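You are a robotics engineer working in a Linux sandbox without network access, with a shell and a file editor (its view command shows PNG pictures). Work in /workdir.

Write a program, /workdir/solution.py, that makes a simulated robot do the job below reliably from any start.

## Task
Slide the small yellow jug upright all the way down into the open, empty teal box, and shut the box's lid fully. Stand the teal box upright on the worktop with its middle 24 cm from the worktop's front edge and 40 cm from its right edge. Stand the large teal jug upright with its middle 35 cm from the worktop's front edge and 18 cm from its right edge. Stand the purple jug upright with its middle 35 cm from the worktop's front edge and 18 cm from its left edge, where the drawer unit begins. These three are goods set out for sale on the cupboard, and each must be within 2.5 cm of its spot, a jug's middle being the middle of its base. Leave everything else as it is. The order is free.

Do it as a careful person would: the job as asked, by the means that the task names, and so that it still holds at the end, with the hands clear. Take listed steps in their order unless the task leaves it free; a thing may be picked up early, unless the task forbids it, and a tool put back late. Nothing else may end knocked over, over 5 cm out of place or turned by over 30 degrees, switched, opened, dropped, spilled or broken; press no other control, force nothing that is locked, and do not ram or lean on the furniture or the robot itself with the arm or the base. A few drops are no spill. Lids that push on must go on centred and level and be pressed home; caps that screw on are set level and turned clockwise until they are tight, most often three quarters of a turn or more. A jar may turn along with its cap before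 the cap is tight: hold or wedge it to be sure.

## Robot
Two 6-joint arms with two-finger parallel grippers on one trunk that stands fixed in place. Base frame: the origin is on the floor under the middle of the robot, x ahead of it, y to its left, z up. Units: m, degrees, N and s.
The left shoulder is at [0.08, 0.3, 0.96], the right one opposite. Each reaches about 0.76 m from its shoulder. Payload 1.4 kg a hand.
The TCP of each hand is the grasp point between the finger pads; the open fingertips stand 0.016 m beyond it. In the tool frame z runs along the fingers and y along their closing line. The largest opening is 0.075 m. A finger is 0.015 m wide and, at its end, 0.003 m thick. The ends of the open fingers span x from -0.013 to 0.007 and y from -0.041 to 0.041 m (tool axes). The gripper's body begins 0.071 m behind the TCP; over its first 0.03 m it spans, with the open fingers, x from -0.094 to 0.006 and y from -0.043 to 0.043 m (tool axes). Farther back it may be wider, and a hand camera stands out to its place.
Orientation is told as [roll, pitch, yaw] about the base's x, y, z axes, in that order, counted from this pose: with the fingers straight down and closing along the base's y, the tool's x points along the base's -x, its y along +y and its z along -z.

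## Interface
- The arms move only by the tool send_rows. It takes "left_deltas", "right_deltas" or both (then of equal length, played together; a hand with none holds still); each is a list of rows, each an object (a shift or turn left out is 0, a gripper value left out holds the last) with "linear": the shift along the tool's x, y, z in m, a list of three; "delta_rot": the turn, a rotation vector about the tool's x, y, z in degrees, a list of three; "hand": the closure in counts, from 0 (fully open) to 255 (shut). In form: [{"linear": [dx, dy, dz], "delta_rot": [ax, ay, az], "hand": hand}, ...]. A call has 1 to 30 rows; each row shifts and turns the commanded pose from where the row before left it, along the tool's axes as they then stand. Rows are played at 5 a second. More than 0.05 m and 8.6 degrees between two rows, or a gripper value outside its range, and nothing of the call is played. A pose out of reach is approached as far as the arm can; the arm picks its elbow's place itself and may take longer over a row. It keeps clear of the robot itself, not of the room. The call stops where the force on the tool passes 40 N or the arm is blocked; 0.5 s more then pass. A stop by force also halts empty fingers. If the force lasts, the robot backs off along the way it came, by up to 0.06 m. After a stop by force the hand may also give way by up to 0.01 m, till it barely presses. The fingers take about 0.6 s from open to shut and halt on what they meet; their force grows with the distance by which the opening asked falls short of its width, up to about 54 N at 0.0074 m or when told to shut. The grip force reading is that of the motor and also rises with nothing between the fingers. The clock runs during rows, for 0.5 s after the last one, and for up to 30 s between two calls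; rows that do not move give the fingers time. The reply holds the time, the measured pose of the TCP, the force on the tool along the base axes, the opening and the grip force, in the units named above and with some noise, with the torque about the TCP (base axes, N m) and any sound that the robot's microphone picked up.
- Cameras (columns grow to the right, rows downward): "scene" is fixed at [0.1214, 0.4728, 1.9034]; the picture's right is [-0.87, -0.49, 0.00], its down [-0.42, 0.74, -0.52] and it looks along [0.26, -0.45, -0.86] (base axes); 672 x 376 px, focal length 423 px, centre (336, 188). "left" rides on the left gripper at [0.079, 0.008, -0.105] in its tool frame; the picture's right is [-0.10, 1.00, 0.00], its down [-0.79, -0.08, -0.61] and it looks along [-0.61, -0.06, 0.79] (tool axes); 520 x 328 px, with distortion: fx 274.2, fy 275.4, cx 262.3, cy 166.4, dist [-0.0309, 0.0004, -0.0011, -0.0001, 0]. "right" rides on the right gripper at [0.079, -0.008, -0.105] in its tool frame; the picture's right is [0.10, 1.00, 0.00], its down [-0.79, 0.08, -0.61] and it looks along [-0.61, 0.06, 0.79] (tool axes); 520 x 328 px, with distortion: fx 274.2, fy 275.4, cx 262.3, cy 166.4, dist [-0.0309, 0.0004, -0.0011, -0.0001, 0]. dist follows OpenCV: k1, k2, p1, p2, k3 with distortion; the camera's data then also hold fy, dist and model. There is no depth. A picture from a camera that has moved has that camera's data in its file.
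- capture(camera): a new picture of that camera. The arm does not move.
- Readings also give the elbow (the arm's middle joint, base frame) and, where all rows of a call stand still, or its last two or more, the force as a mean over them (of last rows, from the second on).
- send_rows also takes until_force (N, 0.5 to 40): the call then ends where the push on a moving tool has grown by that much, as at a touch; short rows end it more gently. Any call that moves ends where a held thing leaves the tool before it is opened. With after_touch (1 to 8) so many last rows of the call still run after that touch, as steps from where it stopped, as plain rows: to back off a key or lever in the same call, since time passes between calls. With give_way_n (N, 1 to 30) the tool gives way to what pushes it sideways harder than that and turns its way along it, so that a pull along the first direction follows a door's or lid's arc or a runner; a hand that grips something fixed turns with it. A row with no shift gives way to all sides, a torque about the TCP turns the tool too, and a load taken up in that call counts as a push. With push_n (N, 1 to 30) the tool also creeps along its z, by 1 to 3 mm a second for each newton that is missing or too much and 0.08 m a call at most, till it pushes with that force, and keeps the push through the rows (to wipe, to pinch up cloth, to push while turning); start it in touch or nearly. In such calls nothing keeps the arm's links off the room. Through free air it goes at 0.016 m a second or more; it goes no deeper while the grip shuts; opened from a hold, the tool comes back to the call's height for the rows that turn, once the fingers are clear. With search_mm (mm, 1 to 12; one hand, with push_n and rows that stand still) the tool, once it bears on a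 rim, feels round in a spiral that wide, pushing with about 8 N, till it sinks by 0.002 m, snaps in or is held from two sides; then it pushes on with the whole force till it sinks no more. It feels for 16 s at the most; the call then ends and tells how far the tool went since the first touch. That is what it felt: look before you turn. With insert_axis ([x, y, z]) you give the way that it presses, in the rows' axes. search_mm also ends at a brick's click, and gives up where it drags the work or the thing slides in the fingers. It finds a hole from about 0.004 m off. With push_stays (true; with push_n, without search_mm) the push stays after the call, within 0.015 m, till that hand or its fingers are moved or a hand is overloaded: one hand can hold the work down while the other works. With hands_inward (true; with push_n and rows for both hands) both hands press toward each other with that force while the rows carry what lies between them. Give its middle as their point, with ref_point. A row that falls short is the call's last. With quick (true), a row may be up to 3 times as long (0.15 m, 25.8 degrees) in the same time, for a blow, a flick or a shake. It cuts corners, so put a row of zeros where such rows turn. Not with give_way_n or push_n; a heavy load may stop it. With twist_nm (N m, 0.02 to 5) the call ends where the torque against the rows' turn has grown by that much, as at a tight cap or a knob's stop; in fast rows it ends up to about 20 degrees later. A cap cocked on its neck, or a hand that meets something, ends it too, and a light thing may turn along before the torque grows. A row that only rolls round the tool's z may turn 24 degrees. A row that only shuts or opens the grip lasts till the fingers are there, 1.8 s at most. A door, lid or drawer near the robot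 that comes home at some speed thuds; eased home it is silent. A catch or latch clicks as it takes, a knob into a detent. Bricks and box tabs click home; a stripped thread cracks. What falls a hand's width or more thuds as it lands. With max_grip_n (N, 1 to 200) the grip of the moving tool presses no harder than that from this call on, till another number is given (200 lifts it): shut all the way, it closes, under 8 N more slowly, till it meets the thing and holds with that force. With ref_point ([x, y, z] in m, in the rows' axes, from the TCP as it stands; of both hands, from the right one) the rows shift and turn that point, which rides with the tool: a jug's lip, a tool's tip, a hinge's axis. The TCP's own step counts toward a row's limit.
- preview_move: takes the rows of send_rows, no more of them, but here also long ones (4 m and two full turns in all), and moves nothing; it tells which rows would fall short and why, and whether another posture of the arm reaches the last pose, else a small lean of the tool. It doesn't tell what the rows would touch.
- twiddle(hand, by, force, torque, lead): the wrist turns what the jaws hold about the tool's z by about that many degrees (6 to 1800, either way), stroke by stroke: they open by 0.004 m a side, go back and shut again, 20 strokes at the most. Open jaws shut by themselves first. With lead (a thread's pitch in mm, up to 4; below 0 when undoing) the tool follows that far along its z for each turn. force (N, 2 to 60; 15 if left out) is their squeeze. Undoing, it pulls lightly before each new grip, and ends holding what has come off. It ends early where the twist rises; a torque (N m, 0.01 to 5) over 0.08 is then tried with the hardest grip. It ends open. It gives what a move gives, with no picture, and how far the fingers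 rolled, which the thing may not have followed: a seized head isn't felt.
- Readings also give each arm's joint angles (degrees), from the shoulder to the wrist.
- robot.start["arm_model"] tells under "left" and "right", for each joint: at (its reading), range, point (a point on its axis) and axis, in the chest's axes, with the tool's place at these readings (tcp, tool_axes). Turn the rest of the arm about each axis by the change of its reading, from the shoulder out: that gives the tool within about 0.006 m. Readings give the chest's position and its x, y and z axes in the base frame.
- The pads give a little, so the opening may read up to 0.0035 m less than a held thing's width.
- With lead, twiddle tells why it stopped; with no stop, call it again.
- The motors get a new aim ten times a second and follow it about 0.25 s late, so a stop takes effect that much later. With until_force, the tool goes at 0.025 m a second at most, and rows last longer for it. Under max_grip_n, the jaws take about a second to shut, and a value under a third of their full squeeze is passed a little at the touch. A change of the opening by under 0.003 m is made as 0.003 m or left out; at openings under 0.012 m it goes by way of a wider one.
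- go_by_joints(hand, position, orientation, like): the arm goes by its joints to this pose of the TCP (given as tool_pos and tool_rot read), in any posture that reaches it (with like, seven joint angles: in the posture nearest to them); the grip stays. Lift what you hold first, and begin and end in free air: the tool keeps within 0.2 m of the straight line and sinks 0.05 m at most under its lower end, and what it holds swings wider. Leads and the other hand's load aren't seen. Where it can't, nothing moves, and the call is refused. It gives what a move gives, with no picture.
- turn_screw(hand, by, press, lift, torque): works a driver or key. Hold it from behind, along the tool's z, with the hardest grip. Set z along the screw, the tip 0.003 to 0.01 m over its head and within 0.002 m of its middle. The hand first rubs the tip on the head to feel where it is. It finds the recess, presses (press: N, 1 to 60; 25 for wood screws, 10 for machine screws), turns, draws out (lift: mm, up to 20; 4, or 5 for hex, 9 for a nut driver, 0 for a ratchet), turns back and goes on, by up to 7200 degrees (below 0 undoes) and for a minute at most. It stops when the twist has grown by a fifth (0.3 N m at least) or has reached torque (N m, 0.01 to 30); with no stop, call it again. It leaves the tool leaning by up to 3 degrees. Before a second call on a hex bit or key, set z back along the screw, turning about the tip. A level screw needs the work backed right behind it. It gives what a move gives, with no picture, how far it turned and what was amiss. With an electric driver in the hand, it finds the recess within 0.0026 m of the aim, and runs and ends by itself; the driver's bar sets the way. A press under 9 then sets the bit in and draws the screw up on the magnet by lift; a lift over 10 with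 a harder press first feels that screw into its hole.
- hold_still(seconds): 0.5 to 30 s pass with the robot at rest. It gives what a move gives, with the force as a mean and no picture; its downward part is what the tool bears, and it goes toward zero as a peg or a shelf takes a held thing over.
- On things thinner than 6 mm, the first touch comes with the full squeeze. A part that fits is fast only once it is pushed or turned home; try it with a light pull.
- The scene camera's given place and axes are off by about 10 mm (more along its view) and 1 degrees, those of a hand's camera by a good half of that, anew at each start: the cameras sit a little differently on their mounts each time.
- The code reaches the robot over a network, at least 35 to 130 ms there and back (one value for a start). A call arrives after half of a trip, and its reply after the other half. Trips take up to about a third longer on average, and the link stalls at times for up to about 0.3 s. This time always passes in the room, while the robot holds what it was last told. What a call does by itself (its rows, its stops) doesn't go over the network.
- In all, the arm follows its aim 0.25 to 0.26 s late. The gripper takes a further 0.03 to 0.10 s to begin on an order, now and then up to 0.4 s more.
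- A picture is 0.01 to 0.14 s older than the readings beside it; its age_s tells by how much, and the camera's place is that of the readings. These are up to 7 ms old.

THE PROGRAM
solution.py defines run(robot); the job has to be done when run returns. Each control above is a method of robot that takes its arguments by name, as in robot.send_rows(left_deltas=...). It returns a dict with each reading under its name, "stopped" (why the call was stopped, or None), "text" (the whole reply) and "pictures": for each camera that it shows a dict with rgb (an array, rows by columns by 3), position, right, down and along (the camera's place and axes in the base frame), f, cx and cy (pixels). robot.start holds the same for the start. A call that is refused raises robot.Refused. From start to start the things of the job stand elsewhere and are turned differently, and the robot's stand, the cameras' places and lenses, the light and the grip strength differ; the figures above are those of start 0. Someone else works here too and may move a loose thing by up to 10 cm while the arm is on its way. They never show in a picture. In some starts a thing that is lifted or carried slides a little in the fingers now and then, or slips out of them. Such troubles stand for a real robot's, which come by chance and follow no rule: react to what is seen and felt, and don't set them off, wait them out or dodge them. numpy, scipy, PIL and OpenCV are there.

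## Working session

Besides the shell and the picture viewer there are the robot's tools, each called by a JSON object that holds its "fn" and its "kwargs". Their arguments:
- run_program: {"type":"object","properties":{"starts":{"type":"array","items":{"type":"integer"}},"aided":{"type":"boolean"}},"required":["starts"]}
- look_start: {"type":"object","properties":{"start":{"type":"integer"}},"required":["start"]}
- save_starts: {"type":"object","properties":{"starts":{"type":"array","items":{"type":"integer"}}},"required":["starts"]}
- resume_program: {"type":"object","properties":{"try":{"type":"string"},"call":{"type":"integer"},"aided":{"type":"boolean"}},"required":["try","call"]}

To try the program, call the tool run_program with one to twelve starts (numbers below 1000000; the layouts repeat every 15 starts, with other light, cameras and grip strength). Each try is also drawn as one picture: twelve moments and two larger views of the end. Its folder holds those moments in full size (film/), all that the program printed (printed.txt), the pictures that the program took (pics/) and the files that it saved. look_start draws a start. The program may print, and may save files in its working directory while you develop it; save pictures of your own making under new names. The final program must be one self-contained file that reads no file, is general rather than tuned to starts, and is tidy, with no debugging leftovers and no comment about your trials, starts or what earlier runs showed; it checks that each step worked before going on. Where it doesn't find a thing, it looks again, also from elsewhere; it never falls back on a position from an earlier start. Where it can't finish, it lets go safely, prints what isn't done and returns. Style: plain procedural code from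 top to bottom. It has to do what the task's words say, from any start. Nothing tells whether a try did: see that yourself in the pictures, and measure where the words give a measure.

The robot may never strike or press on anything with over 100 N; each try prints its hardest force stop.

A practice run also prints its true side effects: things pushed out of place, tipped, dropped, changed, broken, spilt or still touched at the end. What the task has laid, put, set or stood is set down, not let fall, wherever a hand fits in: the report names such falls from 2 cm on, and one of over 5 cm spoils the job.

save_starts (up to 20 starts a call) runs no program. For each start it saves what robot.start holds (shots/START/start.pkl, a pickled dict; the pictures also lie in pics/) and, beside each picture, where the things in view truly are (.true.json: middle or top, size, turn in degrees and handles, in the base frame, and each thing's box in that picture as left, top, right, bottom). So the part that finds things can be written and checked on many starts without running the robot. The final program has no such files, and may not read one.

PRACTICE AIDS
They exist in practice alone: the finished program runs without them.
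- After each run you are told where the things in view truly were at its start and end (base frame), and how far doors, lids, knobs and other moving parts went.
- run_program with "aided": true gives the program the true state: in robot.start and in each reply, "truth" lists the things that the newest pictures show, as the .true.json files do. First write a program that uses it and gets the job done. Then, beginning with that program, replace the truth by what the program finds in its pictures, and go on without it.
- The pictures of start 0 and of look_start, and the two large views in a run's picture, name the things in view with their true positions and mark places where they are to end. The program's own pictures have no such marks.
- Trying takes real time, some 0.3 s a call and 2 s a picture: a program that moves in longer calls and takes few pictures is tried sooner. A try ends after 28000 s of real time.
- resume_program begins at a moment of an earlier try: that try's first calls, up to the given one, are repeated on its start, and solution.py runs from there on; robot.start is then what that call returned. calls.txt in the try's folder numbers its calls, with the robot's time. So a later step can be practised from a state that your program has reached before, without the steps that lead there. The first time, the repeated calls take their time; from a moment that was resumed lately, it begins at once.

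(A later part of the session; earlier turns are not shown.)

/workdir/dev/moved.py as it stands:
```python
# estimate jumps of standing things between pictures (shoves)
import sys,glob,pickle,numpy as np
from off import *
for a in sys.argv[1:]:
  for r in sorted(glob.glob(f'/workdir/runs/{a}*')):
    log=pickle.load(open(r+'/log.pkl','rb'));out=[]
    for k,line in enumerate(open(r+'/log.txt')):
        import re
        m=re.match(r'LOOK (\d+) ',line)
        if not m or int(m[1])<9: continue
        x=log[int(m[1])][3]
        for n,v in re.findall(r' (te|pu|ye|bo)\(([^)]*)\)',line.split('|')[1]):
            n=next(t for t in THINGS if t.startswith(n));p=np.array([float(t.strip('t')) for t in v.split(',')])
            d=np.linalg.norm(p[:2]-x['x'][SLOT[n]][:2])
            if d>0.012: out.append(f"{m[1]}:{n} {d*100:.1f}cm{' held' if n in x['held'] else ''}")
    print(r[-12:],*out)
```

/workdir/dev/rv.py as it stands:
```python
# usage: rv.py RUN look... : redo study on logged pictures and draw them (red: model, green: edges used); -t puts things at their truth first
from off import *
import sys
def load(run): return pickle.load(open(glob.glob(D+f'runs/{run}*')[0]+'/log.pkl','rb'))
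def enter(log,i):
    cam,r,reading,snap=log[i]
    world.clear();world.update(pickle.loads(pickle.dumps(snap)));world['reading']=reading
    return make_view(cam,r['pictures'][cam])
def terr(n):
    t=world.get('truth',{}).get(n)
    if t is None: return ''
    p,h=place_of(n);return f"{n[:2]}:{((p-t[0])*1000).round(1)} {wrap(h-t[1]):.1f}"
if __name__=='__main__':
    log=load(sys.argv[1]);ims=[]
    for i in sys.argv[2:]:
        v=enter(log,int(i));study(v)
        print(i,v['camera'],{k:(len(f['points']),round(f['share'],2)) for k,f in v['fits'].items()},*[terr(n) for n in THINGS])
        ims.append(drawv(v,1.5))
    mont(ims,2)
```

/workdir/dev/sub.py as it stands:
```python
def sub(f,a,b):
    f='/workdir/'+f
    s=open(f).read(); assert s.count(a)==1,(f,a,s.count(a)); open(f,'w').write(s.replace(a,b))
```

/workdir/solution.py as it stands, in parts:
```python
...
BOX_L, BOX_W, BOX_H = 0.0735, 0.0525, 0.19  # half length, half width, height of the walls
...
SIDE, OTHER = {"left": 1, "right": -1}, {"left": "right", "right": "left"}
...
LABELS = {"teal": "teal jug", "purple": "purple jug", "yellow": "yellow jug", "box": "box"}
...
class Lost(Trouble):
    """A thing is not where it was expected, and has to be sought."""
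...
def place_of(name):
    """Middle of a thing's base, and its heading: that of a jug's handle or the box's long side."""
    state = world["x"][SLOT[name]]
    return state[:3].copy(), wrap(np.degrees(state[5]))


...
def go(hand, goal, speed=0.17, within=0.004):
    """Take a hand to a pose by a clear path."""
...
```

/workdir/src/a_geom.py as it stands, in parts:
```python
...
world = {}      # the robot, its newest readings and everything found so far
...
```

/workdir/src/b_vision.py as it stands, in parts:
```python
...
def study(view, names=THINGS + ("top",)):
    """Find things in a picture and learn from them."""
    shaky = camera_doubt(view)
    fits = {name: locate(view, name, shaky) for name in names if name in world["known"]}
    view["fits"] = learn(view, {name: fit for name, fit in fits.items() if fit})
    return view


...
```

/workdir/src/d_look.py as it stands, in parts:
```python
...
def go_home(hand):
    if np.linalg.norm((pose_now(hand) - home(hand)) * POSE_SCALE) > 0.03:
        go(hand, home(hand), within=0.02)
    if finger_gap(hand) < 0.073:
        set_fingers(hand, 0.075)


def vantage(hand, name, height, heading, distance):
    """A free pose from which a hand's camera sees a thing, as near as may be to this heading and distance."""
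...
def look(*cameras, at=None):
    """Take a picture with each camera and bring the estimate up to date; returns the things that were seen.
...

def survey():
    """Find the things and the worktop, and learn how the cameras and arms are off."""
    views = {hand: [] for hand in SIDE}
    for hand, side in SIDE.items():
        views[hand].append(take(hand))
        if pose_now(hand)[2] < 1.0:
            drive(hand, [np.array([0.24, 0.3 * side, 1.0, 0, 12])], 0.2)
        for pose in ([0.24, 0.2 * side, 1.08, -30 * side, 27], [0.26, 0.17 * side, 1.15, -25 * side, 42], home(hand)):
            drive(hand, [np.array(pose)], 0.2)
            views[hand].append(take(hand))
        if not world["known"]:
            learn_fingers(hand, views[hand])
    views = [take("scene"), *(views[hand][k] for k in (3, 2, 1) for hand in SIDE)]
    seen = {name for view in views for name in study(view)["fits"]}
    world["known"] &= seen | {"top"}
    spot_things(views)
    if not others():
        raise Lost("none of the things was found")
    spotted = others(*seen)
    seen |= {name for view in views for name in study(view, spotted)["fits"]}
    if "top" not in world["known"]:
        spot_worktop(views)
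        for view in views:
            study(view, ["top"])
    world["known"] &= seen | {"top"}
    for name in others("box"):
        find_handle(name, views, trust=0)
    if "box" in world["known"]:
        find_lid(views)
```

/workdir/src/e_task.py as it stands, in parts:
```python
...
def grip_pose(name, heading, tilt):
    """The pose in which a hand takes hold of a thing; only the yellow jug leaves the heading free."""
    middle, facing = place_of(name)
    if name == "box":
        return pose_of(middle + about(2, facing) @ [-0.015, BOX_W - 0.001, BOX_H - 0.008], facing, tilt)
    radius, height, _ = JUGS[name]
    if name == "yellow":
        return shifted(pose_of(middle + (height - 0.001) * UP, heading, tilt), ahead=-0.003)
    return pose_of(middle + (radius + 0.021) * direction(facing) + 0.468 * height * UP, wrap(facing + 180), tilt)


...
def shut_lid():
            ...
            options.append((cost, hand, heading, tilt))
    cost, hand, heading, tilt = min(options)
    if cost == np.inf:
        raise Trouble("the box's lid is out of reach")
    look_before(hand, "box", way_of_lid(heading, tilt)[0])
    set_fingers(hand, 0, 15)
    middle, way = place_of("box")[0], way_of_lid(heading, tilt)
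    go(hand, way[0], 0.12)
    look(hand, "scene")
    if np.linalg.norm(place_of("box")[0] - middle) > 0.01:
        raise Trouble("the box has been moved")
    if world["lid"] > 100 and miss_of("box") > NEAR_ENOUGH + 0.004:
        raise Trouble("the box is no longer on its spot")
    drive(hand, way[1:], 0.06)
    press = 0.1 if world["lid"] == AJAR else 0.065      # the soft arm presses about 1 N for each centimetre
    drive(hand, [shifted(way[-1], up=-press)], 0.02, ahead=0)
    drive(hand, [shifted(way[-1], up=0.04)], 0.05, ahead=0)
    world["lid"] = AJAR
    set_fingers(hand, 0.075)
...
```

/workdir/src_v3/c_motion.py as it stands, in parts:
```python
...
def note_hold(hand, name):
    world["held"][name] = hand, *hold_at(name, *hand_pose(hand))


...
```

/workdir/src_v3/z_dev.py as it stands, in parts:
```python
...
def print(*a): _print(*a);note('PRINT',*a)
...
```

{"fn": "run_program", "kwargs": {"starts": [240,241,242,243,244,245,246,247,248,249,250,251]}}

```text
start 240: the program ran to its end; ended at 260 s after 177 calls; force stops 0; side effects: none; picture: runs/024_start240/film.png
truly, at the start (base frame, m): small vacuum jug middle [0.49, -0.094, 0.945], turned 151.0 degrees; small jug box middle [0.541, 0.079, 0.966], turned -180.0 degrees; store cupboard worktop top [0.598, -0.05, 0.87], turned -90.0 degrees; small jug box lid middle [0.541, -0.009, 1.103], turned to 133.6 degrees (shut 0.0, open 170.0); large vacuum jug middle [0.401, -0.329, 0.972], turned -180.0 degrees; medium vacuum jug middle [0.467, 0.274, 0.957], turned -180.0 degrees; medium jug lid middle [0.483, 0.274, 1.04], turned 180.0 degrees; large jug lid middle [0.417, -0.329, 1.07], turned 180.0 degrees; small jug lid middle [0.504, -0.102, 1.015], turned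 151.0 degrees
truly, at the end (base frame, m): small jug box middle [0.557, -0.052, 0.966], turned -178.0 degrees; small jug box lid middle [0.557, -0.051, 1.061], turned to -0.0 degrees (shut 0.0, open 170.0); large vacuum jug middle [0.648, -0.274, 0.972], turned 180.0 degrees; medium vacuum jug middle [0.651, 0.172, 0.957], turned -177.0 degrees; large jug lid middle [0.664, -0.274, 1.07], turned 180.0 degrees; medium jug lid middle [0.667, 0.173, 1.04], turned -177.0 degrees
truly, parts that move: small jug box lid turns from 0 (shut) to 170 (open) degrees: 133.6 at the start, -0 to 170 on the way, -0 at the end
Done.

start 241: the program ran to its end; ended at 264 s after 186 calls; force stops 0; side effects: none; picture: runs/024_start241/film.png
truly, at the start (base frame, m): small vacuum jug middle [0.585, 0.03, 0.945], turned -33.0 degrees; small jug box middle [0.624, 0.188, 0.966], turned -180.0 degrees; store cupboard worktop top [0.648, 0.0, 0.87], turned -90.0 degrees; small jug box lid middle [0.624, 0.1, 1.103], turned to 133.6 degrees (shut 0.0, open 170.0); large vacuum jug middle [0.514, -0.27, 0.972], turned -180.0 degrees; medium vacuum jug middle [0.515, 0.32, 0.957], turned -180.0 degrees; medium jug lid middle [0.531, 0.32, 1.04], turned 180.0 degrees; large jug lid middle [0.53, -0.27, 1.07], turned 180.0 degrees; small jug lid middle [0.571, 0.039, 1.015], turned -33.0 degrees; right store cupboard door middle [0.397, -0.199, 0.491], turned to 0.0 degrees (shut 0.0, open 108.0); left store cupboard door middle [0.397, 0.199, 0.491], turned to 0.0 degrees (shut 0.0, open 108.0)
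truly, at the end (base frame, m): small jug box middle [0.61, -0.005, 0.966], turned -179.0 degrees; small jug box lid middle [0.61, -0.004, 1.061], turned to -0.0 degrees (shut 0.0, open 170.0); large vacuum jug middle [0.699, -0.226, 0.972], turned 178.0 degrees; medium vacuum jug middle [0.701, 0.221, 0.957], turned -180.0 degrees
truly, parts that move: small jug box lid turns from 0 (shut) to 170 (open) degrees: 133.6 at the start, -0 to 170 on the way, -0 at the end; right store cupboard door turns from 0 (shut) to 108 (open) degrees: 0 at the start, 0 to 0 on the way, 0 at the end; left store cupboard door turns from 0 (shut) to 108 (open) degrees: 0 at the start, 0 to 0 on the way, 0 at the end
Done.

start 242: the program ran to its end; ended at 286 s after 206 calls; force stops 0; side effects: none; picture: runs/024_start242/film.png
truly, at the start (base frame, m): small vacuum jug middle [0.552, -0.159, 0.945], turned 60.0 degrees; small jug box middle [0.589, 0.091, 0.966], turned -180.0 degrees; store cupboard worktop top [0.648, -0.05, 0.87], turned -90.0 degrees; small jug box lid middle [0.589, 0.003, 1.103], turned to 133.6 degrees (shut 0.0, open 170.0); large vacuum jug middle [0.474, -0.399, 0.972], turned -180.0 degrees; medium vacuum jug middle [0.495, 0.299, 0.957], turned -180.0 degrees; medium jug lid middle [0.511, 0.299, 1.04], turned 180.0 degrees; large jug lid middle [0.49, -0.399, 1.07], turned 180.0 degrees; small jug lid middle [0.544, -0.173, 1.015], turned 60.0 degrees; right store cupboard door middle [0.397, -0.249, 0.491], turned to 0.0 degrees (shut 0.0, open 108.0); left store cupboard door middle [0.397, 0.149, 0.491], turned to 0.0 degrees (shut 0.0, open 108.0)
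truly, at the end (base frame, m): small jug box middle [0.599, -0.05, 0.966], turned -171.0 degrees; small jug box lid middle [0.599, -0.049, 1.061], turned to -0.0 degrees (shut 0.0, open 170.0); large vacuum jug middle [0.7, -0.278, 0.972], turned -172.0 degrees; medium vacuum jug middle [0.7, 0.172, 0.957], turned -176.0 degrees
truly, parts that move: small jug box lid turns from 0 (shut) to 170 (open) degrees: 133.6 at the start, -0 to 170 on the way, -0 at the end; right store cupboard door turns from 0 (shut) to 108 (open) degrees: 0 at the start, 0 to 0 on the way, 0 at the end; left store cupboard door turns from 0 (shut) to 108 (open) degrees: 0 at the start, 0 to 0 on the way, 0 at the end
Trouble: the box is not in the left hand.
Done.

start 243: the program ran to its end; ended at 265 s after 179 calls; force stops 0; side effects: none; picture: runs/024_start243/film.png
truly, at the start (base frame, m): small vacuum jug middle [0.525, -0.003, 0.945], turned 107.0 degrees; small jug box middle [0.535, 0.15, 0.966], turned -180.0 degrees; small jug box lid middle [0.535, 0.062, 1.103], turned to 133.6 degrees (shut 0.0, open 170.0); large vacuum jug middle [0.452, -0.278, 0.972], turned -180.0 degrees; medium vacuum jug middle [0.453, 0.304, 0.957], turned -180.0 degrees; medium jug lid middle [0.469, 0.304, 1.04], turned 180.0 degrees; large jug lid middle [0.468, -0.278, 1.07], turned 180.0 degrees; right store cupboard door middle [0.397, -0.249, 0.491], turned to 0.0 degrees (shut 0.0, open 108.0); top supply unit drawer middle [0.582, 0.67, 0.744], slid to 0.0 (shut 0.0, open 0.445)
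truly, at the end (base frame, m): small jug box middle [0.605, -0.047, 0.966], turned -179.0 degrees; small jug box lid middle [0.605, -0.046, 1.061], turned to -0.0 degrees (shut 0.0, open 170.0); large vacuum jug middle [0.697, -0.266, 0.972], turned 179.0 degrees; medium vacuum jug middle [0.7, 0.17, 0.957], turned -179.0 degrees
truly, parts that move: small jug box lid turns from 0 (shut) to 170 (open) degrees: 133.6 at the start, -0 to 167.3 on the way, -0 at the end; right store cupboard door turns from 0 (shut) to 108 (open) degrees: 0 at the start, 0 to 0 on the way, 0 at the end; top supply unit drawer slides from 0 (shut) to 445 (open) mm: 0 at the start, 0 to 0 on the way, 0 at the end
Done.

start 244: the program ran to its end; ended at 244 s after 182 calls; force stops 0; side effects: none; picture: runs/024_start244/film.png
truly, at the start (base frame, m): small vacuum jug middle [0.563, -0.234, 0.945], turned 2.0 degrees; small jug box middle [0.595, -0.031, 0.966], turned -180.0 degrees; small jug box lid middle [0.595, -0.119, 1.103], turned to 133.6 degrees (shut 0.0, open 170.0); large vacuum jug middle [0.483, -0.457, 0.972], turned -180.0 degrees; medium vacuum jug middle [0.461, 0.248, 0.957], turned -180.0 degrees; medium jug lid middle [0.477, 0.248, 1.04], turned 180.0 degrees; small jug lid middle [0.547, -0.235, 1.015], turned 2.0 degrees; large jug lid middle [0.499, -0.457, 1.07], turned 180.0 degrees; right store cupboard door middle [0.397, -0.299, 0.491], turned to 0.0 degrees (shut 0.0, open 108.0); top supply unit drawer middle [0.582, 0.62, 0.744], slid to 0.0 (shut 0.0, open 0.445); microfibre cloth middle [0.647, 0.621, 0.873], its own corners [[0.824, 0.464, 0.873], [0.803, 0.786, 0.875], [0.48, 0.772, 0.873], [0.501, 0.45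, 0.875]], 100% lying open
truly, at the end (base frame, m): small jug box middle [0.605, -0.097, 0.966], turned -174.0 degrees; small jug box lid middle [0.605, -0.096, 1.061], turned to -0.0 degrees (shut 0.0, open 170.0); large vacuum jug middle [0.702, -0.326, 0.972], turned -166.0 degrees; medium vacuum jug middle [0.699, 0.126, 0.957], turned -177.0 degrees
truly, parts that move: small jug box lid turns from 0 (shut) to 170 (open) degrees: 133.6 at the start, -0 to 170 on the way, -0 at the end; right store cupboard door turns from 0 (shut) to 108 (open) degrees: 0 at the start, 0 to 0 on the way, 0 at the end; top supply unit drawer slides from 0 (shut) to 445 (open) mm: 0 at the start, 0 to 0 on the way, 0 at the end
Done.

start 245: the program ran to its end; ended at 331 s after 215 calls; force stops 0; side effects: none; picture: runs/024_start245/film.png
truly, at the start (base frame, m): small vacuum jug middle [0.539, -0.25, 0.945], turned -28.0 degrees; small jug box middle [0.578, 0.146, 0.966], turned -180.0 degrees; store cupboard worktop top [0.598, -0.1, 0.87], turned -90.0 degrees; small jug box lid middle [0.578, 0.058, 1.103], turned to 133.6 degrees (shut 0.0, open 170.0); large vacuum jug middle [0.437, -0.402, 0.972], turned -180.0 degrees; medium vacuum jug middle [0.394, 0.19, 0.957], turned -180.0 degrees; medium jug lid middle [0.41, 0.19, 1.04], turned 180.0 degrees; large jug lid middle [0.453, -0.402, 1.07], turned 180.0 degrees; small jug lid middle [0.525, -0.242, 1.015], turned -28.0 degrees
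truly, at the end (base frame, m): small jug box middle [0.557, -0.096, 0.966], turned -179.0 degrees; small jug box lid middle [0.557, -0.095, 1.061], turned to -0.0 degrees (shut 0.0, open 170.0); large vacuum jug middle [0.654, -0.325, 0.972], turned -156.0 degrees; medium vacuum jug middle [0.648, 0.116, 0.957], turned -177.0 degrees; large jug lid middle [0.669, -0.319, 1.07], turned -156.0 degrees
truly, parts that move: small jug box lid turns from 0 (shut) to 170 (open) degrees: 133.6 at the start, -0 to 158.5 on the way, -0 at the end
Done.

start 246: the program ran to its end; ended at 248 s after 175 calls; force stops 0; side effects: none; picture: runs/024_start246/film.png
truly, at the start (base frame, m): small vacuum jug middle [0.584, -0.166, 0.945], turned 46.0 degrees; small jug box middle [0.596, 0.008, 0.966], turned -180.0 degrees; store cupboard worktop top [0.698, -0.1, 0.87], turned -90.0 degrees; small jug box lid middle [0.596, -0.08, 1.103], turned to 133.6 degrees (shut 0.0, open 170.0); large vacuum jug middle [0.525, -0.408, 0.972], turned -180.0 degrees; medium vacuum jug middle [0.47, 0.136, 0.957], turned -180.0 degrees; medium jug lid middle [0.486, 0.136, 1.04], turned 180.0 degrees; large jug lid middle [0.541, -0.408, 1.07], turned 180.0 degrees; small jug lid middle [0.573, -0.178, 1.015], turned 46.0 degrees; right store cupboard door middle [0.447, -0.299, 0.491], turned to 0.0 degrees (shut 0.0, open 108.0)
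truly, at the end (base frame, m): small jug box middle [0.657, -0.097, 0.966], turned -178.0 degrees; small jug box lid middle [0.657, -0.096, 1.061], turned to -0.0 degrees (shut 0.0, open 170.0); large vacuum jug middle [0.748, -0.327, 0.972], turned 179.0 degrees; medium vacuum jug middle [0.748, 0.114, 0.957], turned -176.0 degrees
truly, parts that move: small jug box lid turns from 0 (shut) to 170 (open) degrees: 133.6 at the start, -0 to 168.9 on the way, -0 at the end; right store cupboard door turns from 0 (shut) to 108 (open) degrees: 0 at the start, 0 to 0 on the way, 0 at the end
Done.

start 247: the program ran to its end; ended at 266 s after 200 calls; force stops 0; side effects: none; picture: runs/024_start247/film.png
truly, at the start (base frame, m): small vacuum jug middle [0.531, -0.188, 0.945], turned -3.0 degrees; small jug box middle [0.528, 0.023, 0.966], turned -180.0 degrees; store cupboard worktop top [0.648, -0.05, 0.87], turned -90.0 degrees; small jug box lid middle [0.528, -0.065, 1.103], turned to 133.6 degrees (shut 0.0, open 170.0); large vacuum jug middle [0.472, -0.374, 0.972], turned -180.0 degrees; medium vacuum jug middle [0.461, 0.288, 0.957], turned -180.0 degrees; medium jug lid middle [0.477, 0.288, 1.04], turned 180.0 degrees; small jug lid middle [0.515, -0.187, 1.015], turned -3.0 degrees; large jug lid middle [0.488, -0.374, 1.07], turned 180.0 degrees; right store cupboard door middle [0.397, -0.249, 0.491], turned to 0.0 degrees (shut 0.0, open 108.0); left store cupboard door middle [0.397, 0.149, 0.491], turned to 0.0 degrees (shut 0.0, open 108.0)
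truly, at the end (base frame, m): small jug box middle [0.606, -0.049, 0.966], turned -173.0 degrees; small jug box lid middle [0.605, -0.048, 1.061], turned to -0.0 degrees (shut 0.0, open 170.0); large vacuum jug middle [0.7, -0.282, 0.972], turned -170.0 degrees; medium vacuum jug middle [0.698, 0.172, 0.957], turned -175.0 degrees
truly, parts that move: small jug box lid turns from 0 (shut) to 170 (open) degrees: 133.6 at the start, -0 to 162 on the way, -0 at the end; right store cupboard door turns from 0 (shut) to 108 (open) degrees: 0 at the start, 0 to 0 on the way, 0 at the end; left store cupboard door turns from 0 (shut) to 108 (open) degrees: 0 at the start, 0 to 0 on the way, 0 at the end
Trouble: the box is not to be seen from close by.
Done.

start 248: the program ran to its end; ended at 249 s after 183 calls; force stops 0; side effects: none; picture: runs/024_start248/film.png
truly, at the start (base frame, m): small vacuum jug middle [0.538, -0.128, 0.945], turned -31.0 degrees; small jug box middle [0.52, 0.069, 0.966], turned -180.0 degrees; store cupboard worktop top [0.648, 0.0, 0.87], turned -90.0 degrees; small jug box lid middle [0.52, -0.019, 1.103], turned to 133.6 degrees (shut 0.0, open 170.0); large vacuum jug middle [0.455, -0.335, 0.972], turned -180.0 degrees; medium vacuum jug middle [0.498, 0.263, 0.957], turned -180.0 degrees; medium jug lid middle [0.514, 0.263, 1.04], turned 180.0 degrees; large jug lid middle [0.471, -0.335, 1.07], turned 180.0 degrees; small jug lid middle [0.524, -0.12, 1.015], turned -31.0 degrees; right store cupboard door middle [0.397, -0.199, 0.491], turned to 0.0 degrees (shut 0.0, open 108.0); left store cupboard door middle [0.397, 0.199, 0.491], turned to 0.0 degrees (shut 0.0, open 108.0)
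truly, at the end (base frame, m): small jug box middle [0.607, -0.005, 0.966], turned -175.0 degrees; small jug box lid middle [0.607, -0.004, 1.061], turned to -0.0 degrees (shut 0.0, open 170.0); large vacuum jug middle [0.7, -0.226, 0.972], turned -167.0 degrees; medium vacuum jug middle [0.7, 0.22, 0.957], turned -178.0 degrees
truly, parts that move: small jug box lid turns from 0 (shut) to 170 (open) degrees: 133.6 at the start, -0 to 170 on the way, -0 at the end; right store cupboard door turns from 0 (shut) to 108 (open) degrees: 0 at the start, 0 to 0 on the way, 0 at the end; left store cupboard door turns from 0 (shut) to 108 (open) degrees: 0 at the start, 0 to 0 on the way, 0 at the end
Done.

start 249: the program ran to its end; ended at 263 s after 182 calls; force stops 0; side effects: none; picture: runs/024_start249/film.png
truly, at the start (base frame, m): small vacuum jug middle [0.556, -0.205, 0.945], turned 59.0 degrees; small jug box middle [0.584, 0.093, 0.966], turned -180.0 degrees; store cupboard worktop top [0.648, -0.1, 0.87], turned -90.0 degrees; small jug box lid middle [0.584, 0.005, 1.103], turned to 133.6 degrees (shut 0.0, open 170.0); large vacuum jug middle [0.508, -0.367, 0.972], turned -180.0 degrees; medium vacuum jug middle [0.461, 0.251, 0.957], turned -180.0 degrees; medium jug lid middle [0.477, 0.251, 1.04], turned 180.0 degrees; small jug lid middle [0.548, -0.219, 1.015], turned 59.0 degrees; large jug lid middle [0.524, -0.367, 1.07], turned 180.0 degrees; top supply unit drawer middle [0.582, 0.62, 0.744], slid to 0.0 (shut 0.0, open 0.445); right store cupboard door middle [0.397, -0.299, 0.491], turned to 0.0 degrees (shut 0.0, open 108.0); microfibre cloth middle [0.647, 0.621, 0.873], its own corners [[0.824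, 0.464, 0.873], [0.803, 0.786, 0.875], [0.48, 0.772, 0.873], [0.501, 0.45, 0.875]], 100% lying open
truly, at the end (base frame, m): small jug box middle [0.608, -0.1, 0.966], turned -176.0 degrees; small jug box lid middle [0.608, -0.099, 1.061], turned to -0.0 degrees (shut 0.0, open 170.0); large vacuum jug middle [0.699, -0.327, 0.972], turned -171.0 degrees; medium vacuum jug middle [0.696, 0.121, 0.957], turned -176.0 degrees
truly, parts that move: small jug box lid turns from 0 (shut) to 170 (open) degrees: 133.6 at the start, -0 to 143.2 on the way, -0 at the end; top supply unit drawer slides from 0 (shut) to 445 (open) mm: 0 at the start, 0 to 0 on the way, 0 at the end; right store cupboard door turns from 0 (shut) to 108 (open) degrees: 0 at the start, 0 to 0 on the way, 0 at the end
Done.

start 250: the program ran to its end; ended at 259 s after 188 calls; force stops 0; side effects: none; picture: runs/024_start250/film.png
truly, at the start (base frame, m): small vacuum jug middle [0.564, -0.184, 0.945], turned -86.0 degrees; small jug box middle [0.594, 0.119, 0.966], turned -180.0 degrees; store cupboard worktop top [0.648, 0.0, 0.87], turned -90.0 degrees; small jug box lid middle [0.594, 0.031, 1.103], turned to 133.6 degrees (shut 0.0, open 170.0); large vacuum jug middle [0.518, -0.319, 0.972], turned -180.0 degrees; medium vacuum jug middle [0.468, 0.332, 0.957], turned -180.0 degrees; medium jug lid middle [0.484, 0.332, 1.04], turned 180.0 degrees; small jug lid middle [0.563, -0.168, 1.015], turned -86.0 degrees; large jug lid middle [0.534, -0.319, 1.07], turned 180.0 degrees; right store cupboard door middle [0.397, -0.199, 0.491], turned to 0.0 degrees (shut 0.0, open 108.0); left store cupboard door middle [0.397, 0.199, 0.491], turned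 to 0.0 degrees (shut 0.0, open 108.0)
truly, at the end (base frame, m): small jug box middle [0.605, 0.002, 0.966], turned -175.0 degrees; small jug box lid middle [0.605, 0.003, 1.061], turned to -0.0 degrees (shut 0.0, open 170.0); large vacuum jug middle [0.709, -0.229, 0.972], turned -137.0 degrees; medium vacuum jug middle [0.696, 0.222, 0.957], turned -176.0 degrees
truly, parts that move: small jug box lid turns from 0 (shut) to 170 (open) degrees: 133.6 at the start, -0 to 170 on the way, -0 at the end; right store cupboard door turns from 0 (shut) to 108 (open) degrees: 0 at the start, 0 to 0 on the way, 0 at the end; left store cupboard door turns from 0 (shut) to 108 (open) degrees: 0 at the start, 0 to 0 on the way, 0 at the end
Done.

start 251: the program ran to its end; ended at 255 s after 176 calls; force stops 0; side effects: none; picture: runs/024_start251/film.png
truly, at the start (base frame, m): small vacuum jug middle [0.52, -0.205, 0.945], turned -126.0 degrees; small jug box middle [0.57, 0.008, 0.966], turned -180.0 degrees; small jug box lid middle [0.57, -0.08, 1.103], turned to 133.6 degrees (shut 0.0, open 170.0); large vacuum jug middle [0.454, -0.397, 0.972], turned -180.0 degrees; medium vacuum jug middle [0.431, 0.217, 0.957], turned -180.0 degrees; medium jug lid middle [0.447, 0.217, 1.04], turned 180.0 degrees; large jug lid middle [0.47, -0.397, 1.07], turned 180.0 degrees; small jug lid middle [0.53, -0.192, 1.015], turned -126.0 degrees; right store cupboard door middle [0.397, -0.299, 0.491], turned to 0.0 degrees (shut 0.0, open 108.0); top supply unit drawer middle [0.582, 0.62, 0.744], slid to 0.0 (shut 0.0, open 0.445)
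truly, at the end (base frame, m): small jug box middle [0.606, -0.095, 0.966], turned -175.0 degrees; small jug box lid middle [0.606, -0.094, 1.061], turned to -0.0 degrees (shut 0.0, open 170.0); large vacuum jug middle [0.7, -0.325, 0.972], turned 178.0 degrees; medium vacuum jug middle [0.697, 0.121, 0.957], turned -179.0 degrees
truly, parts that move: small jug box lid turns from 0 (shut) to 170 (open) degrees: 133.6 at the start, -0 to 170 on the way, -0 at the end; right store cupboard door turns from 0 (shut) to 108 (open) degrees: 0 at the start, 0 to 0 on the way, 0 at the end; top supply unit drawer slides from 0 (shut) to 445 (open) mm: 0 at the start, 0 to 0 on the way, 0 at the end
Done.
```

```bash
cd /workdir && grep -B13 -A1 "PRINT Trouble" runs/024_start242/log.txt | cut -c1-150; echo; grep -B7 -A0 "PRINT Trouble" runs/024_start247/log.txt | cut -c1-150; cd dev; python3 moved.py 024 | awk 'NF>1'; echo; grep -c . /tmp/s1.txt; grep -c "Done\.$" /tmp/s1.txt; grep -v "Done\.$" /tmp/s1.txt | sed -E 's/->\([^)]*\) hand h-?[0-9]+//g; s/\(route ([0-9]) g([0-9]+)\)//g; s/ +/ /g' | cut -c1-520
```

```text
  #141 t196 l11 (0.417,-0.074,1.094,-0.8,65.0) F-2,6,-4 g30.1/0  S0.3,0.7,-0.6,-0.0,-0.5,-0.5
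  #142 t197 l1 (0.422,-0.075,1.093,0.0,65.2) F-4,6,-4 g30.1/0  S0.4,0.3,-0.2,-0.0,-0.1,-0.1
LOOK 34 l pu41/67 bo25/100 |
  #144 t199 l7 (0.437,-0.073,1.055,0.4,65.3) F-0,-3,1 g30.1/0  S0.4,-0.2,1.1,-1.0,0.7,0.5
  #145 t200 l1 (0.435,-0.073,1.046,-0.6,64.7) F0,-2,2 g30.1/0  S0.4,-0.6,0.5,-0.5,0.6,0.2
  #146 t201 l1 (0.435,-0.073,1.045,-0.5,64.5) F0,2,-3 g30.1/0  S0.3,-1.1,-0.0,-0.4,0.5,0.2
  #147 t202 l1 (0.435,-0.074,1.051,-0.5,64.9) F-3,5,-4 g30.1/0  S0.3,-1.3,0.2,-0.4,0.3,0.2
  #148 t203 l3 (0.436,-0.074,1.052,-0.5,65.0) F0,-1,-0 g2.5/51  S0.2,-1.1,0.0,-0.2,0.3,0.1
  #149 t205 l4 (0.435,-0.072,1.054,-0.5,64.6) F-1,2,-3 g2.5/51  S0.1,-1.1,-1.1,0.4,0.1,0.2
  #150 t205 l1 (0.432,-0.070,1.057,-0.6,63.9) F0,-0,-3 g2.5/51  S0.1,-1.1,-0.9,-1.5,-0.2,0.2
  #151 t206 l1 (0.433,-0.070,1.058,-0.9,64.0) F-2,2,-4 g2.5/51  S0.0,-1.1,-0.6,-3.3,-0.7,-0.1
  #152 t207 l1 (0.433,-0.072,1.057,-1.2,64.4) F-1,-0,-2 g2.5/51  S0.1,-1.1,-0.8,-3.9,-1.0,-1.1
  #153 t210 l14 (0.554,-0.022,1.088,4.4,69.1) F1,-1,0 g0.0/39 stopped in row 11 (left hand): the held thing left the tool; the commanded  S0.0,0.0,0.0
PRINT Trouble: the box is not in the left hand.
  #155 t211 l1 (0.555,-0.022,1.088,4.4,69.1) F0,-0,0 g0.0/39  S-0.0,-0.0,-0.0,0.0,-0.0,-0.0

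  #61 t72 l10 (0.343,0.067,1.054,-12.3,40.7) F-3,4,-4 g74.9/0  S-0.3,0.5,-0.4,-0.7,-0.6,-0.3
LOOK 17 l te23/92 bo41/84 to27/100 |
  #63 t73 l3 (0.345,0.065,1.054,-12.4,41.1) F-1,2,-1 g29.9/0  S-0.3,0.4,-0.2,-0.2,-0.5,-0.3
  #64 t77 l12 (0.495,0.075,1.093,-0.1,57.4) F-5,4,-4 g29.9/0  S0.2,0.5,-0.4,-0.9,-0.3,0.1
  #65 t78 l1 (0.501,0.077,1.097,0.4,58.7) F-2,0,-1 g29.9/0  S0.1,0.6,-0.5,-0.2,-0.1,0.2
LOOK 18 l  |
LOOK 19 s te74/79 ye72/77 to75/82 |
PRINT Trouble: the box is not to be seen from close by.
024_start242 26:yellow 1.2cm held 36:box 5.6cm
024_start247 21:box 7.5cm

45
45
```

```bash
cd /workdir && cat > dev/bx.py <<'EOF'
import sys,glob,re
for a in sys.argv[1:]:
  for r in sorted(glob.glob(f'/workdir/runs/{a}*')):
    runs=[];cur=None
    for line in open(r+'/log.txt'):
        m=re.match(r'  #(\d+) t\d+ ([lr])(\d+) \(([^)]*)\) F(\S+) g([\d.]+)/(\d+)',line)
        if not m: continue
        p=[float(v) for v in m[4].split(',')];g=float(m[6])
        if 1<g<6 or (cur and g<1):
            if cur is None: cur=[];runs.append(cur)
            cur.append((m[2],int(m[3]),p,g))
        else: cur=None
    if len(runs)<2: continue
    c=runs[1];k=max(range(len(c)),key=lambda i:c[i][1]);z0=c[0][2][2]
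    print(r[-3:],c[0][0],f"t{c[0][2][4]:.0f} z{z0*1000-1060:.0f} lift{(c[k-1][2][2]-z0)*1000:.0f} carry{(c[k][2][2]-z0)*1000:.0f} end{(c[-1][2][2]-z0)*1000:.0f}",end=' | ')
EOF
python3 dev/bx.py 019 02 | sed 's/| /\n/g' | paste - - - | cut -c1-140
```

```text
200 r t58 z-8 lift3 carry4 end2 	201 r t65 z-10 lift4 carry12 end1 	202 l t65 z-4 lift2 carry2 end2 
203 l t65 z-8 lift5 carry3 end-1 	204 r t58 z-9 lift3 carry5 end3 	205 l t58 z-9 lift5 carry4 end0 
206 r t58 z-8 lift4 carry4 end3 	207 r t58 z-9 lift3 carry4 end3 	208 r t65 z-7 lift3 carry3 end2 
209 r t65 z-12 lift5 carry45 end45 	210 r t58 z-10 lift4 carry10 end2 	211 l t58 z-9 lift5 carry5 end0 
212 l t65 z-9 lift5 carry3 end-1 	213 r t65 z-8 lift3 carry4 end2 	214 r t58 z-10 lift4 carry11 end1 
215 r t58 z-9 lift2 carry9 end2 	216 r t65 z-10 lift4 carry5 end4 	217 r t58 z-8 lift3 carry5 end1 
218 l t58 z-8 lift4 carry3 end0 	219 r t58 z-9 lift3 carry8 end0 	220 l t58 z-9 lift6 carry16 end15 
221 r t58 z-9 lift3 carry13 end9 	222 r t58 z-7 lift3 carry3 end2 	223 r t65 z-8 lift4 carry4 end3 
224 r t65 z-8 lift3 carry4 end3 	225 r t58 z-9 lift4 carry7 end2 	226 l t58 z-5 lift3 carry2 end1 
229 r t58 z-6 lift2 carry4 end4 	233 l t58 z-9 lift4 carry4 end0 	240 l t58 z-9 lift4 carry6 end2 
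241 l t58 z-9 lift4 carry6 end-1 	242 l t65 z-8 lift5 carry36 end36 	243 r t65 z-10 lift5 carry8 end2 
244 r t58 z-9 lift3 carry5 end2 	245 r t58 z-8 lift3 carry4 end1 	246 r t65 z-9 lift4 carry5 end3 
247 r t58 z-10 lift4 carry8 end3 	248 l t65 z-8 lift4 carry3 end-1 	249 r t58 z-8 lift2 carry4 end2 
250 r t65 z-9 lift4 carry5 end3 	251 r t58 z-7 lift2 carry3 end2 	
```

```bash
cd /workdir && cat > dev/ys.py <<'EOF'
from rv import *
import re
for a in sys.argv[1:]:
  for r in sorted(glob.glob(f'/workdir/runs/{a}*')):
    log=pickle.load(open(r+'/log.pkl','rb'))
    ks=[i for i,l in enumerate(log) if 'yellow' in l[3]['held']]
    out=[]
    for i in (ks[0],ks[-1]):
        v=enter(log,i)
        if i==ks[-1]: study(v);note_hold('right','yellow')
        _,off,tu=world['held']['yellow'];tcp=-off@tu
        out.append(tcp*1000)
    gaps=[float(g) for g in re.findall(r' g(\d+\.\d)/[4-6]\d',open(r+'/log.txt').read()) if float(g)>40]
    print(r[-3:],f"z{out[0][2]:.0f}>{out[1][2]:.0f} x{out[0][0]:.0f}>{out[1][0]:.0f} g{min(gaps):.1f}-{max(gaps):.1f}",end=' | ')
EOF
cd dev; OMP_NUM_THREADS=1 python3 ys.py 019 020 021 024 | sed 's/| /\n/g' | paste - - - - | cut -c1-160
```

```text
200 z148>147 x-2>2 g62.6-63.2 	201 z149>149 x-3>1 g62.4-62.7 	202 z148>148 x-2>-4 g62.9-62.9 	203 z147>149 x-2>-3 g62.6-63.0 
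204 z148>148 x-2>0 g62.8-62.8 	205 z148>148 x2>1 g62.6-62.7 	206 z148>149 x3>3 g62.8-62.8 	207 z148>148 x1>2 g62.7-63.0 
208 z150>150 x2>-1 g62.4-62.8 	209 z150>150 x1>-3 g62.6-63.2 	210 z148>147 x3>3 g62.7-63.2 	211 z149>149 x-4>-6 g62.9-62.9 
212 z149>149 x-1>-4 g62.7-63.0 	213 z150>149 x-2>1 g62.4-62.8 	214 z149>149 x-2>-4 g62.8-63.0 	215 z149>148 x-2>-3 g62.7-63.1 
216 z147>148 x-2>-0 g62.2-62.8 	217 z150>149 x-1>-3 g62.7-62.7 	218 z150>149 x-2>-4 g62.9-62.9 	219 z150>150 x-4>-4 g62.7-62.9 
220 z147>147 x2>1 g62.7-62.9 	221 z148>149 x2>4 g62.4-62.8 	222 z148>148 x-2>-4 g62.4-62.7 	223 z150>151 x1>2 g62.3-62.9 
224 z146>147 x3>1 g62.6-63.2 	225 z148>146 x3>4 g62.5-63.1 	226 z148>148 x-2>-2 g62.6-62.9 	240 z148>147 x3>1 g62.7-63.0 
241 z150>150 x-3>-4 g62.9-62.9 	242 z149>148 x-3>2 g62.9-62.9 	243 z149>150 x-3>-6 g62.3-63.0 	244 z149>149 x-3>-1 g62.7-62.7 
245 z148>148 x-2>-3 g62.7-63.1 	246 z147>147 x-4>-1 g62.3-62.8 	247 z149>149 x-2>-3 g62.7-62.9 	248 z149>147 x-3>-2 g62.9-63.2 
249 z149>148 x-2>-3 g62.6-62.9 	250 z147>147 x2>1 g62.4-62.4 	251 z149>149 x3>-2 g62.4-62.7 	
```

```bash
cd /workdir/dev && python3 - <<'EOF'
from sub import sub
E='src/e_task.py'
sub(E,"[-0.015, BOX_W - 0.001, BOX_H - 0.008]","[-0.015, BOX_W - 0.001, BOX_H - 0.013]")
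sub(E,'''    look(hand, "scene")
    if np.linalg.norm(place_of("box")[0] - middle) > 0.01:
''','''    watch(OTHER[hand], "box")
    if np.linalg.norm(place_of("box")[0] - middle) > 0.01:
''')
sub('src/d_look.py','''def survey():''','''def watch(hand, name):
    """Look at a thing with a free hand's camera and the scene's, and from nearer by if these don't show it."""
    if name in look(hand, "scene"):
        return
    go(hand, vantage(hand, name, 0.15, -48 * SIDE[hand], 0.45), within=0.02)
    seen = look(hand)
    go_home(hand)
    if name not in seen:
        raise Lost(f"the {LABELS[name]} is not to be seen")


def survey():''')
EOF
cd .. && ./build.sh && awk 'length>120{print FILENAME": "FNR": "length}' src/[a-e]_*.py; python3 -m pyflakes solution.py 2>&1 | head
```

```text
1703 solution.py
src/b_vision.py: 216: 126
src/b_vision.py: 231: 124
src/b_vision.py: 292: 121
src/b_vision.py: 301: 121
src/b_vision.py: 420: 123
src/c_motion.py: 20: 122
src/c_motion.py: 188: 123
src/c_motion.py: 217: 125
src/c_motion.py: 233: 122
src/e_task.py: 98: 122
src/e_task.py: 245: 122
src/e_task.py: 319: 121
python3.13: No module named pyflakes
```

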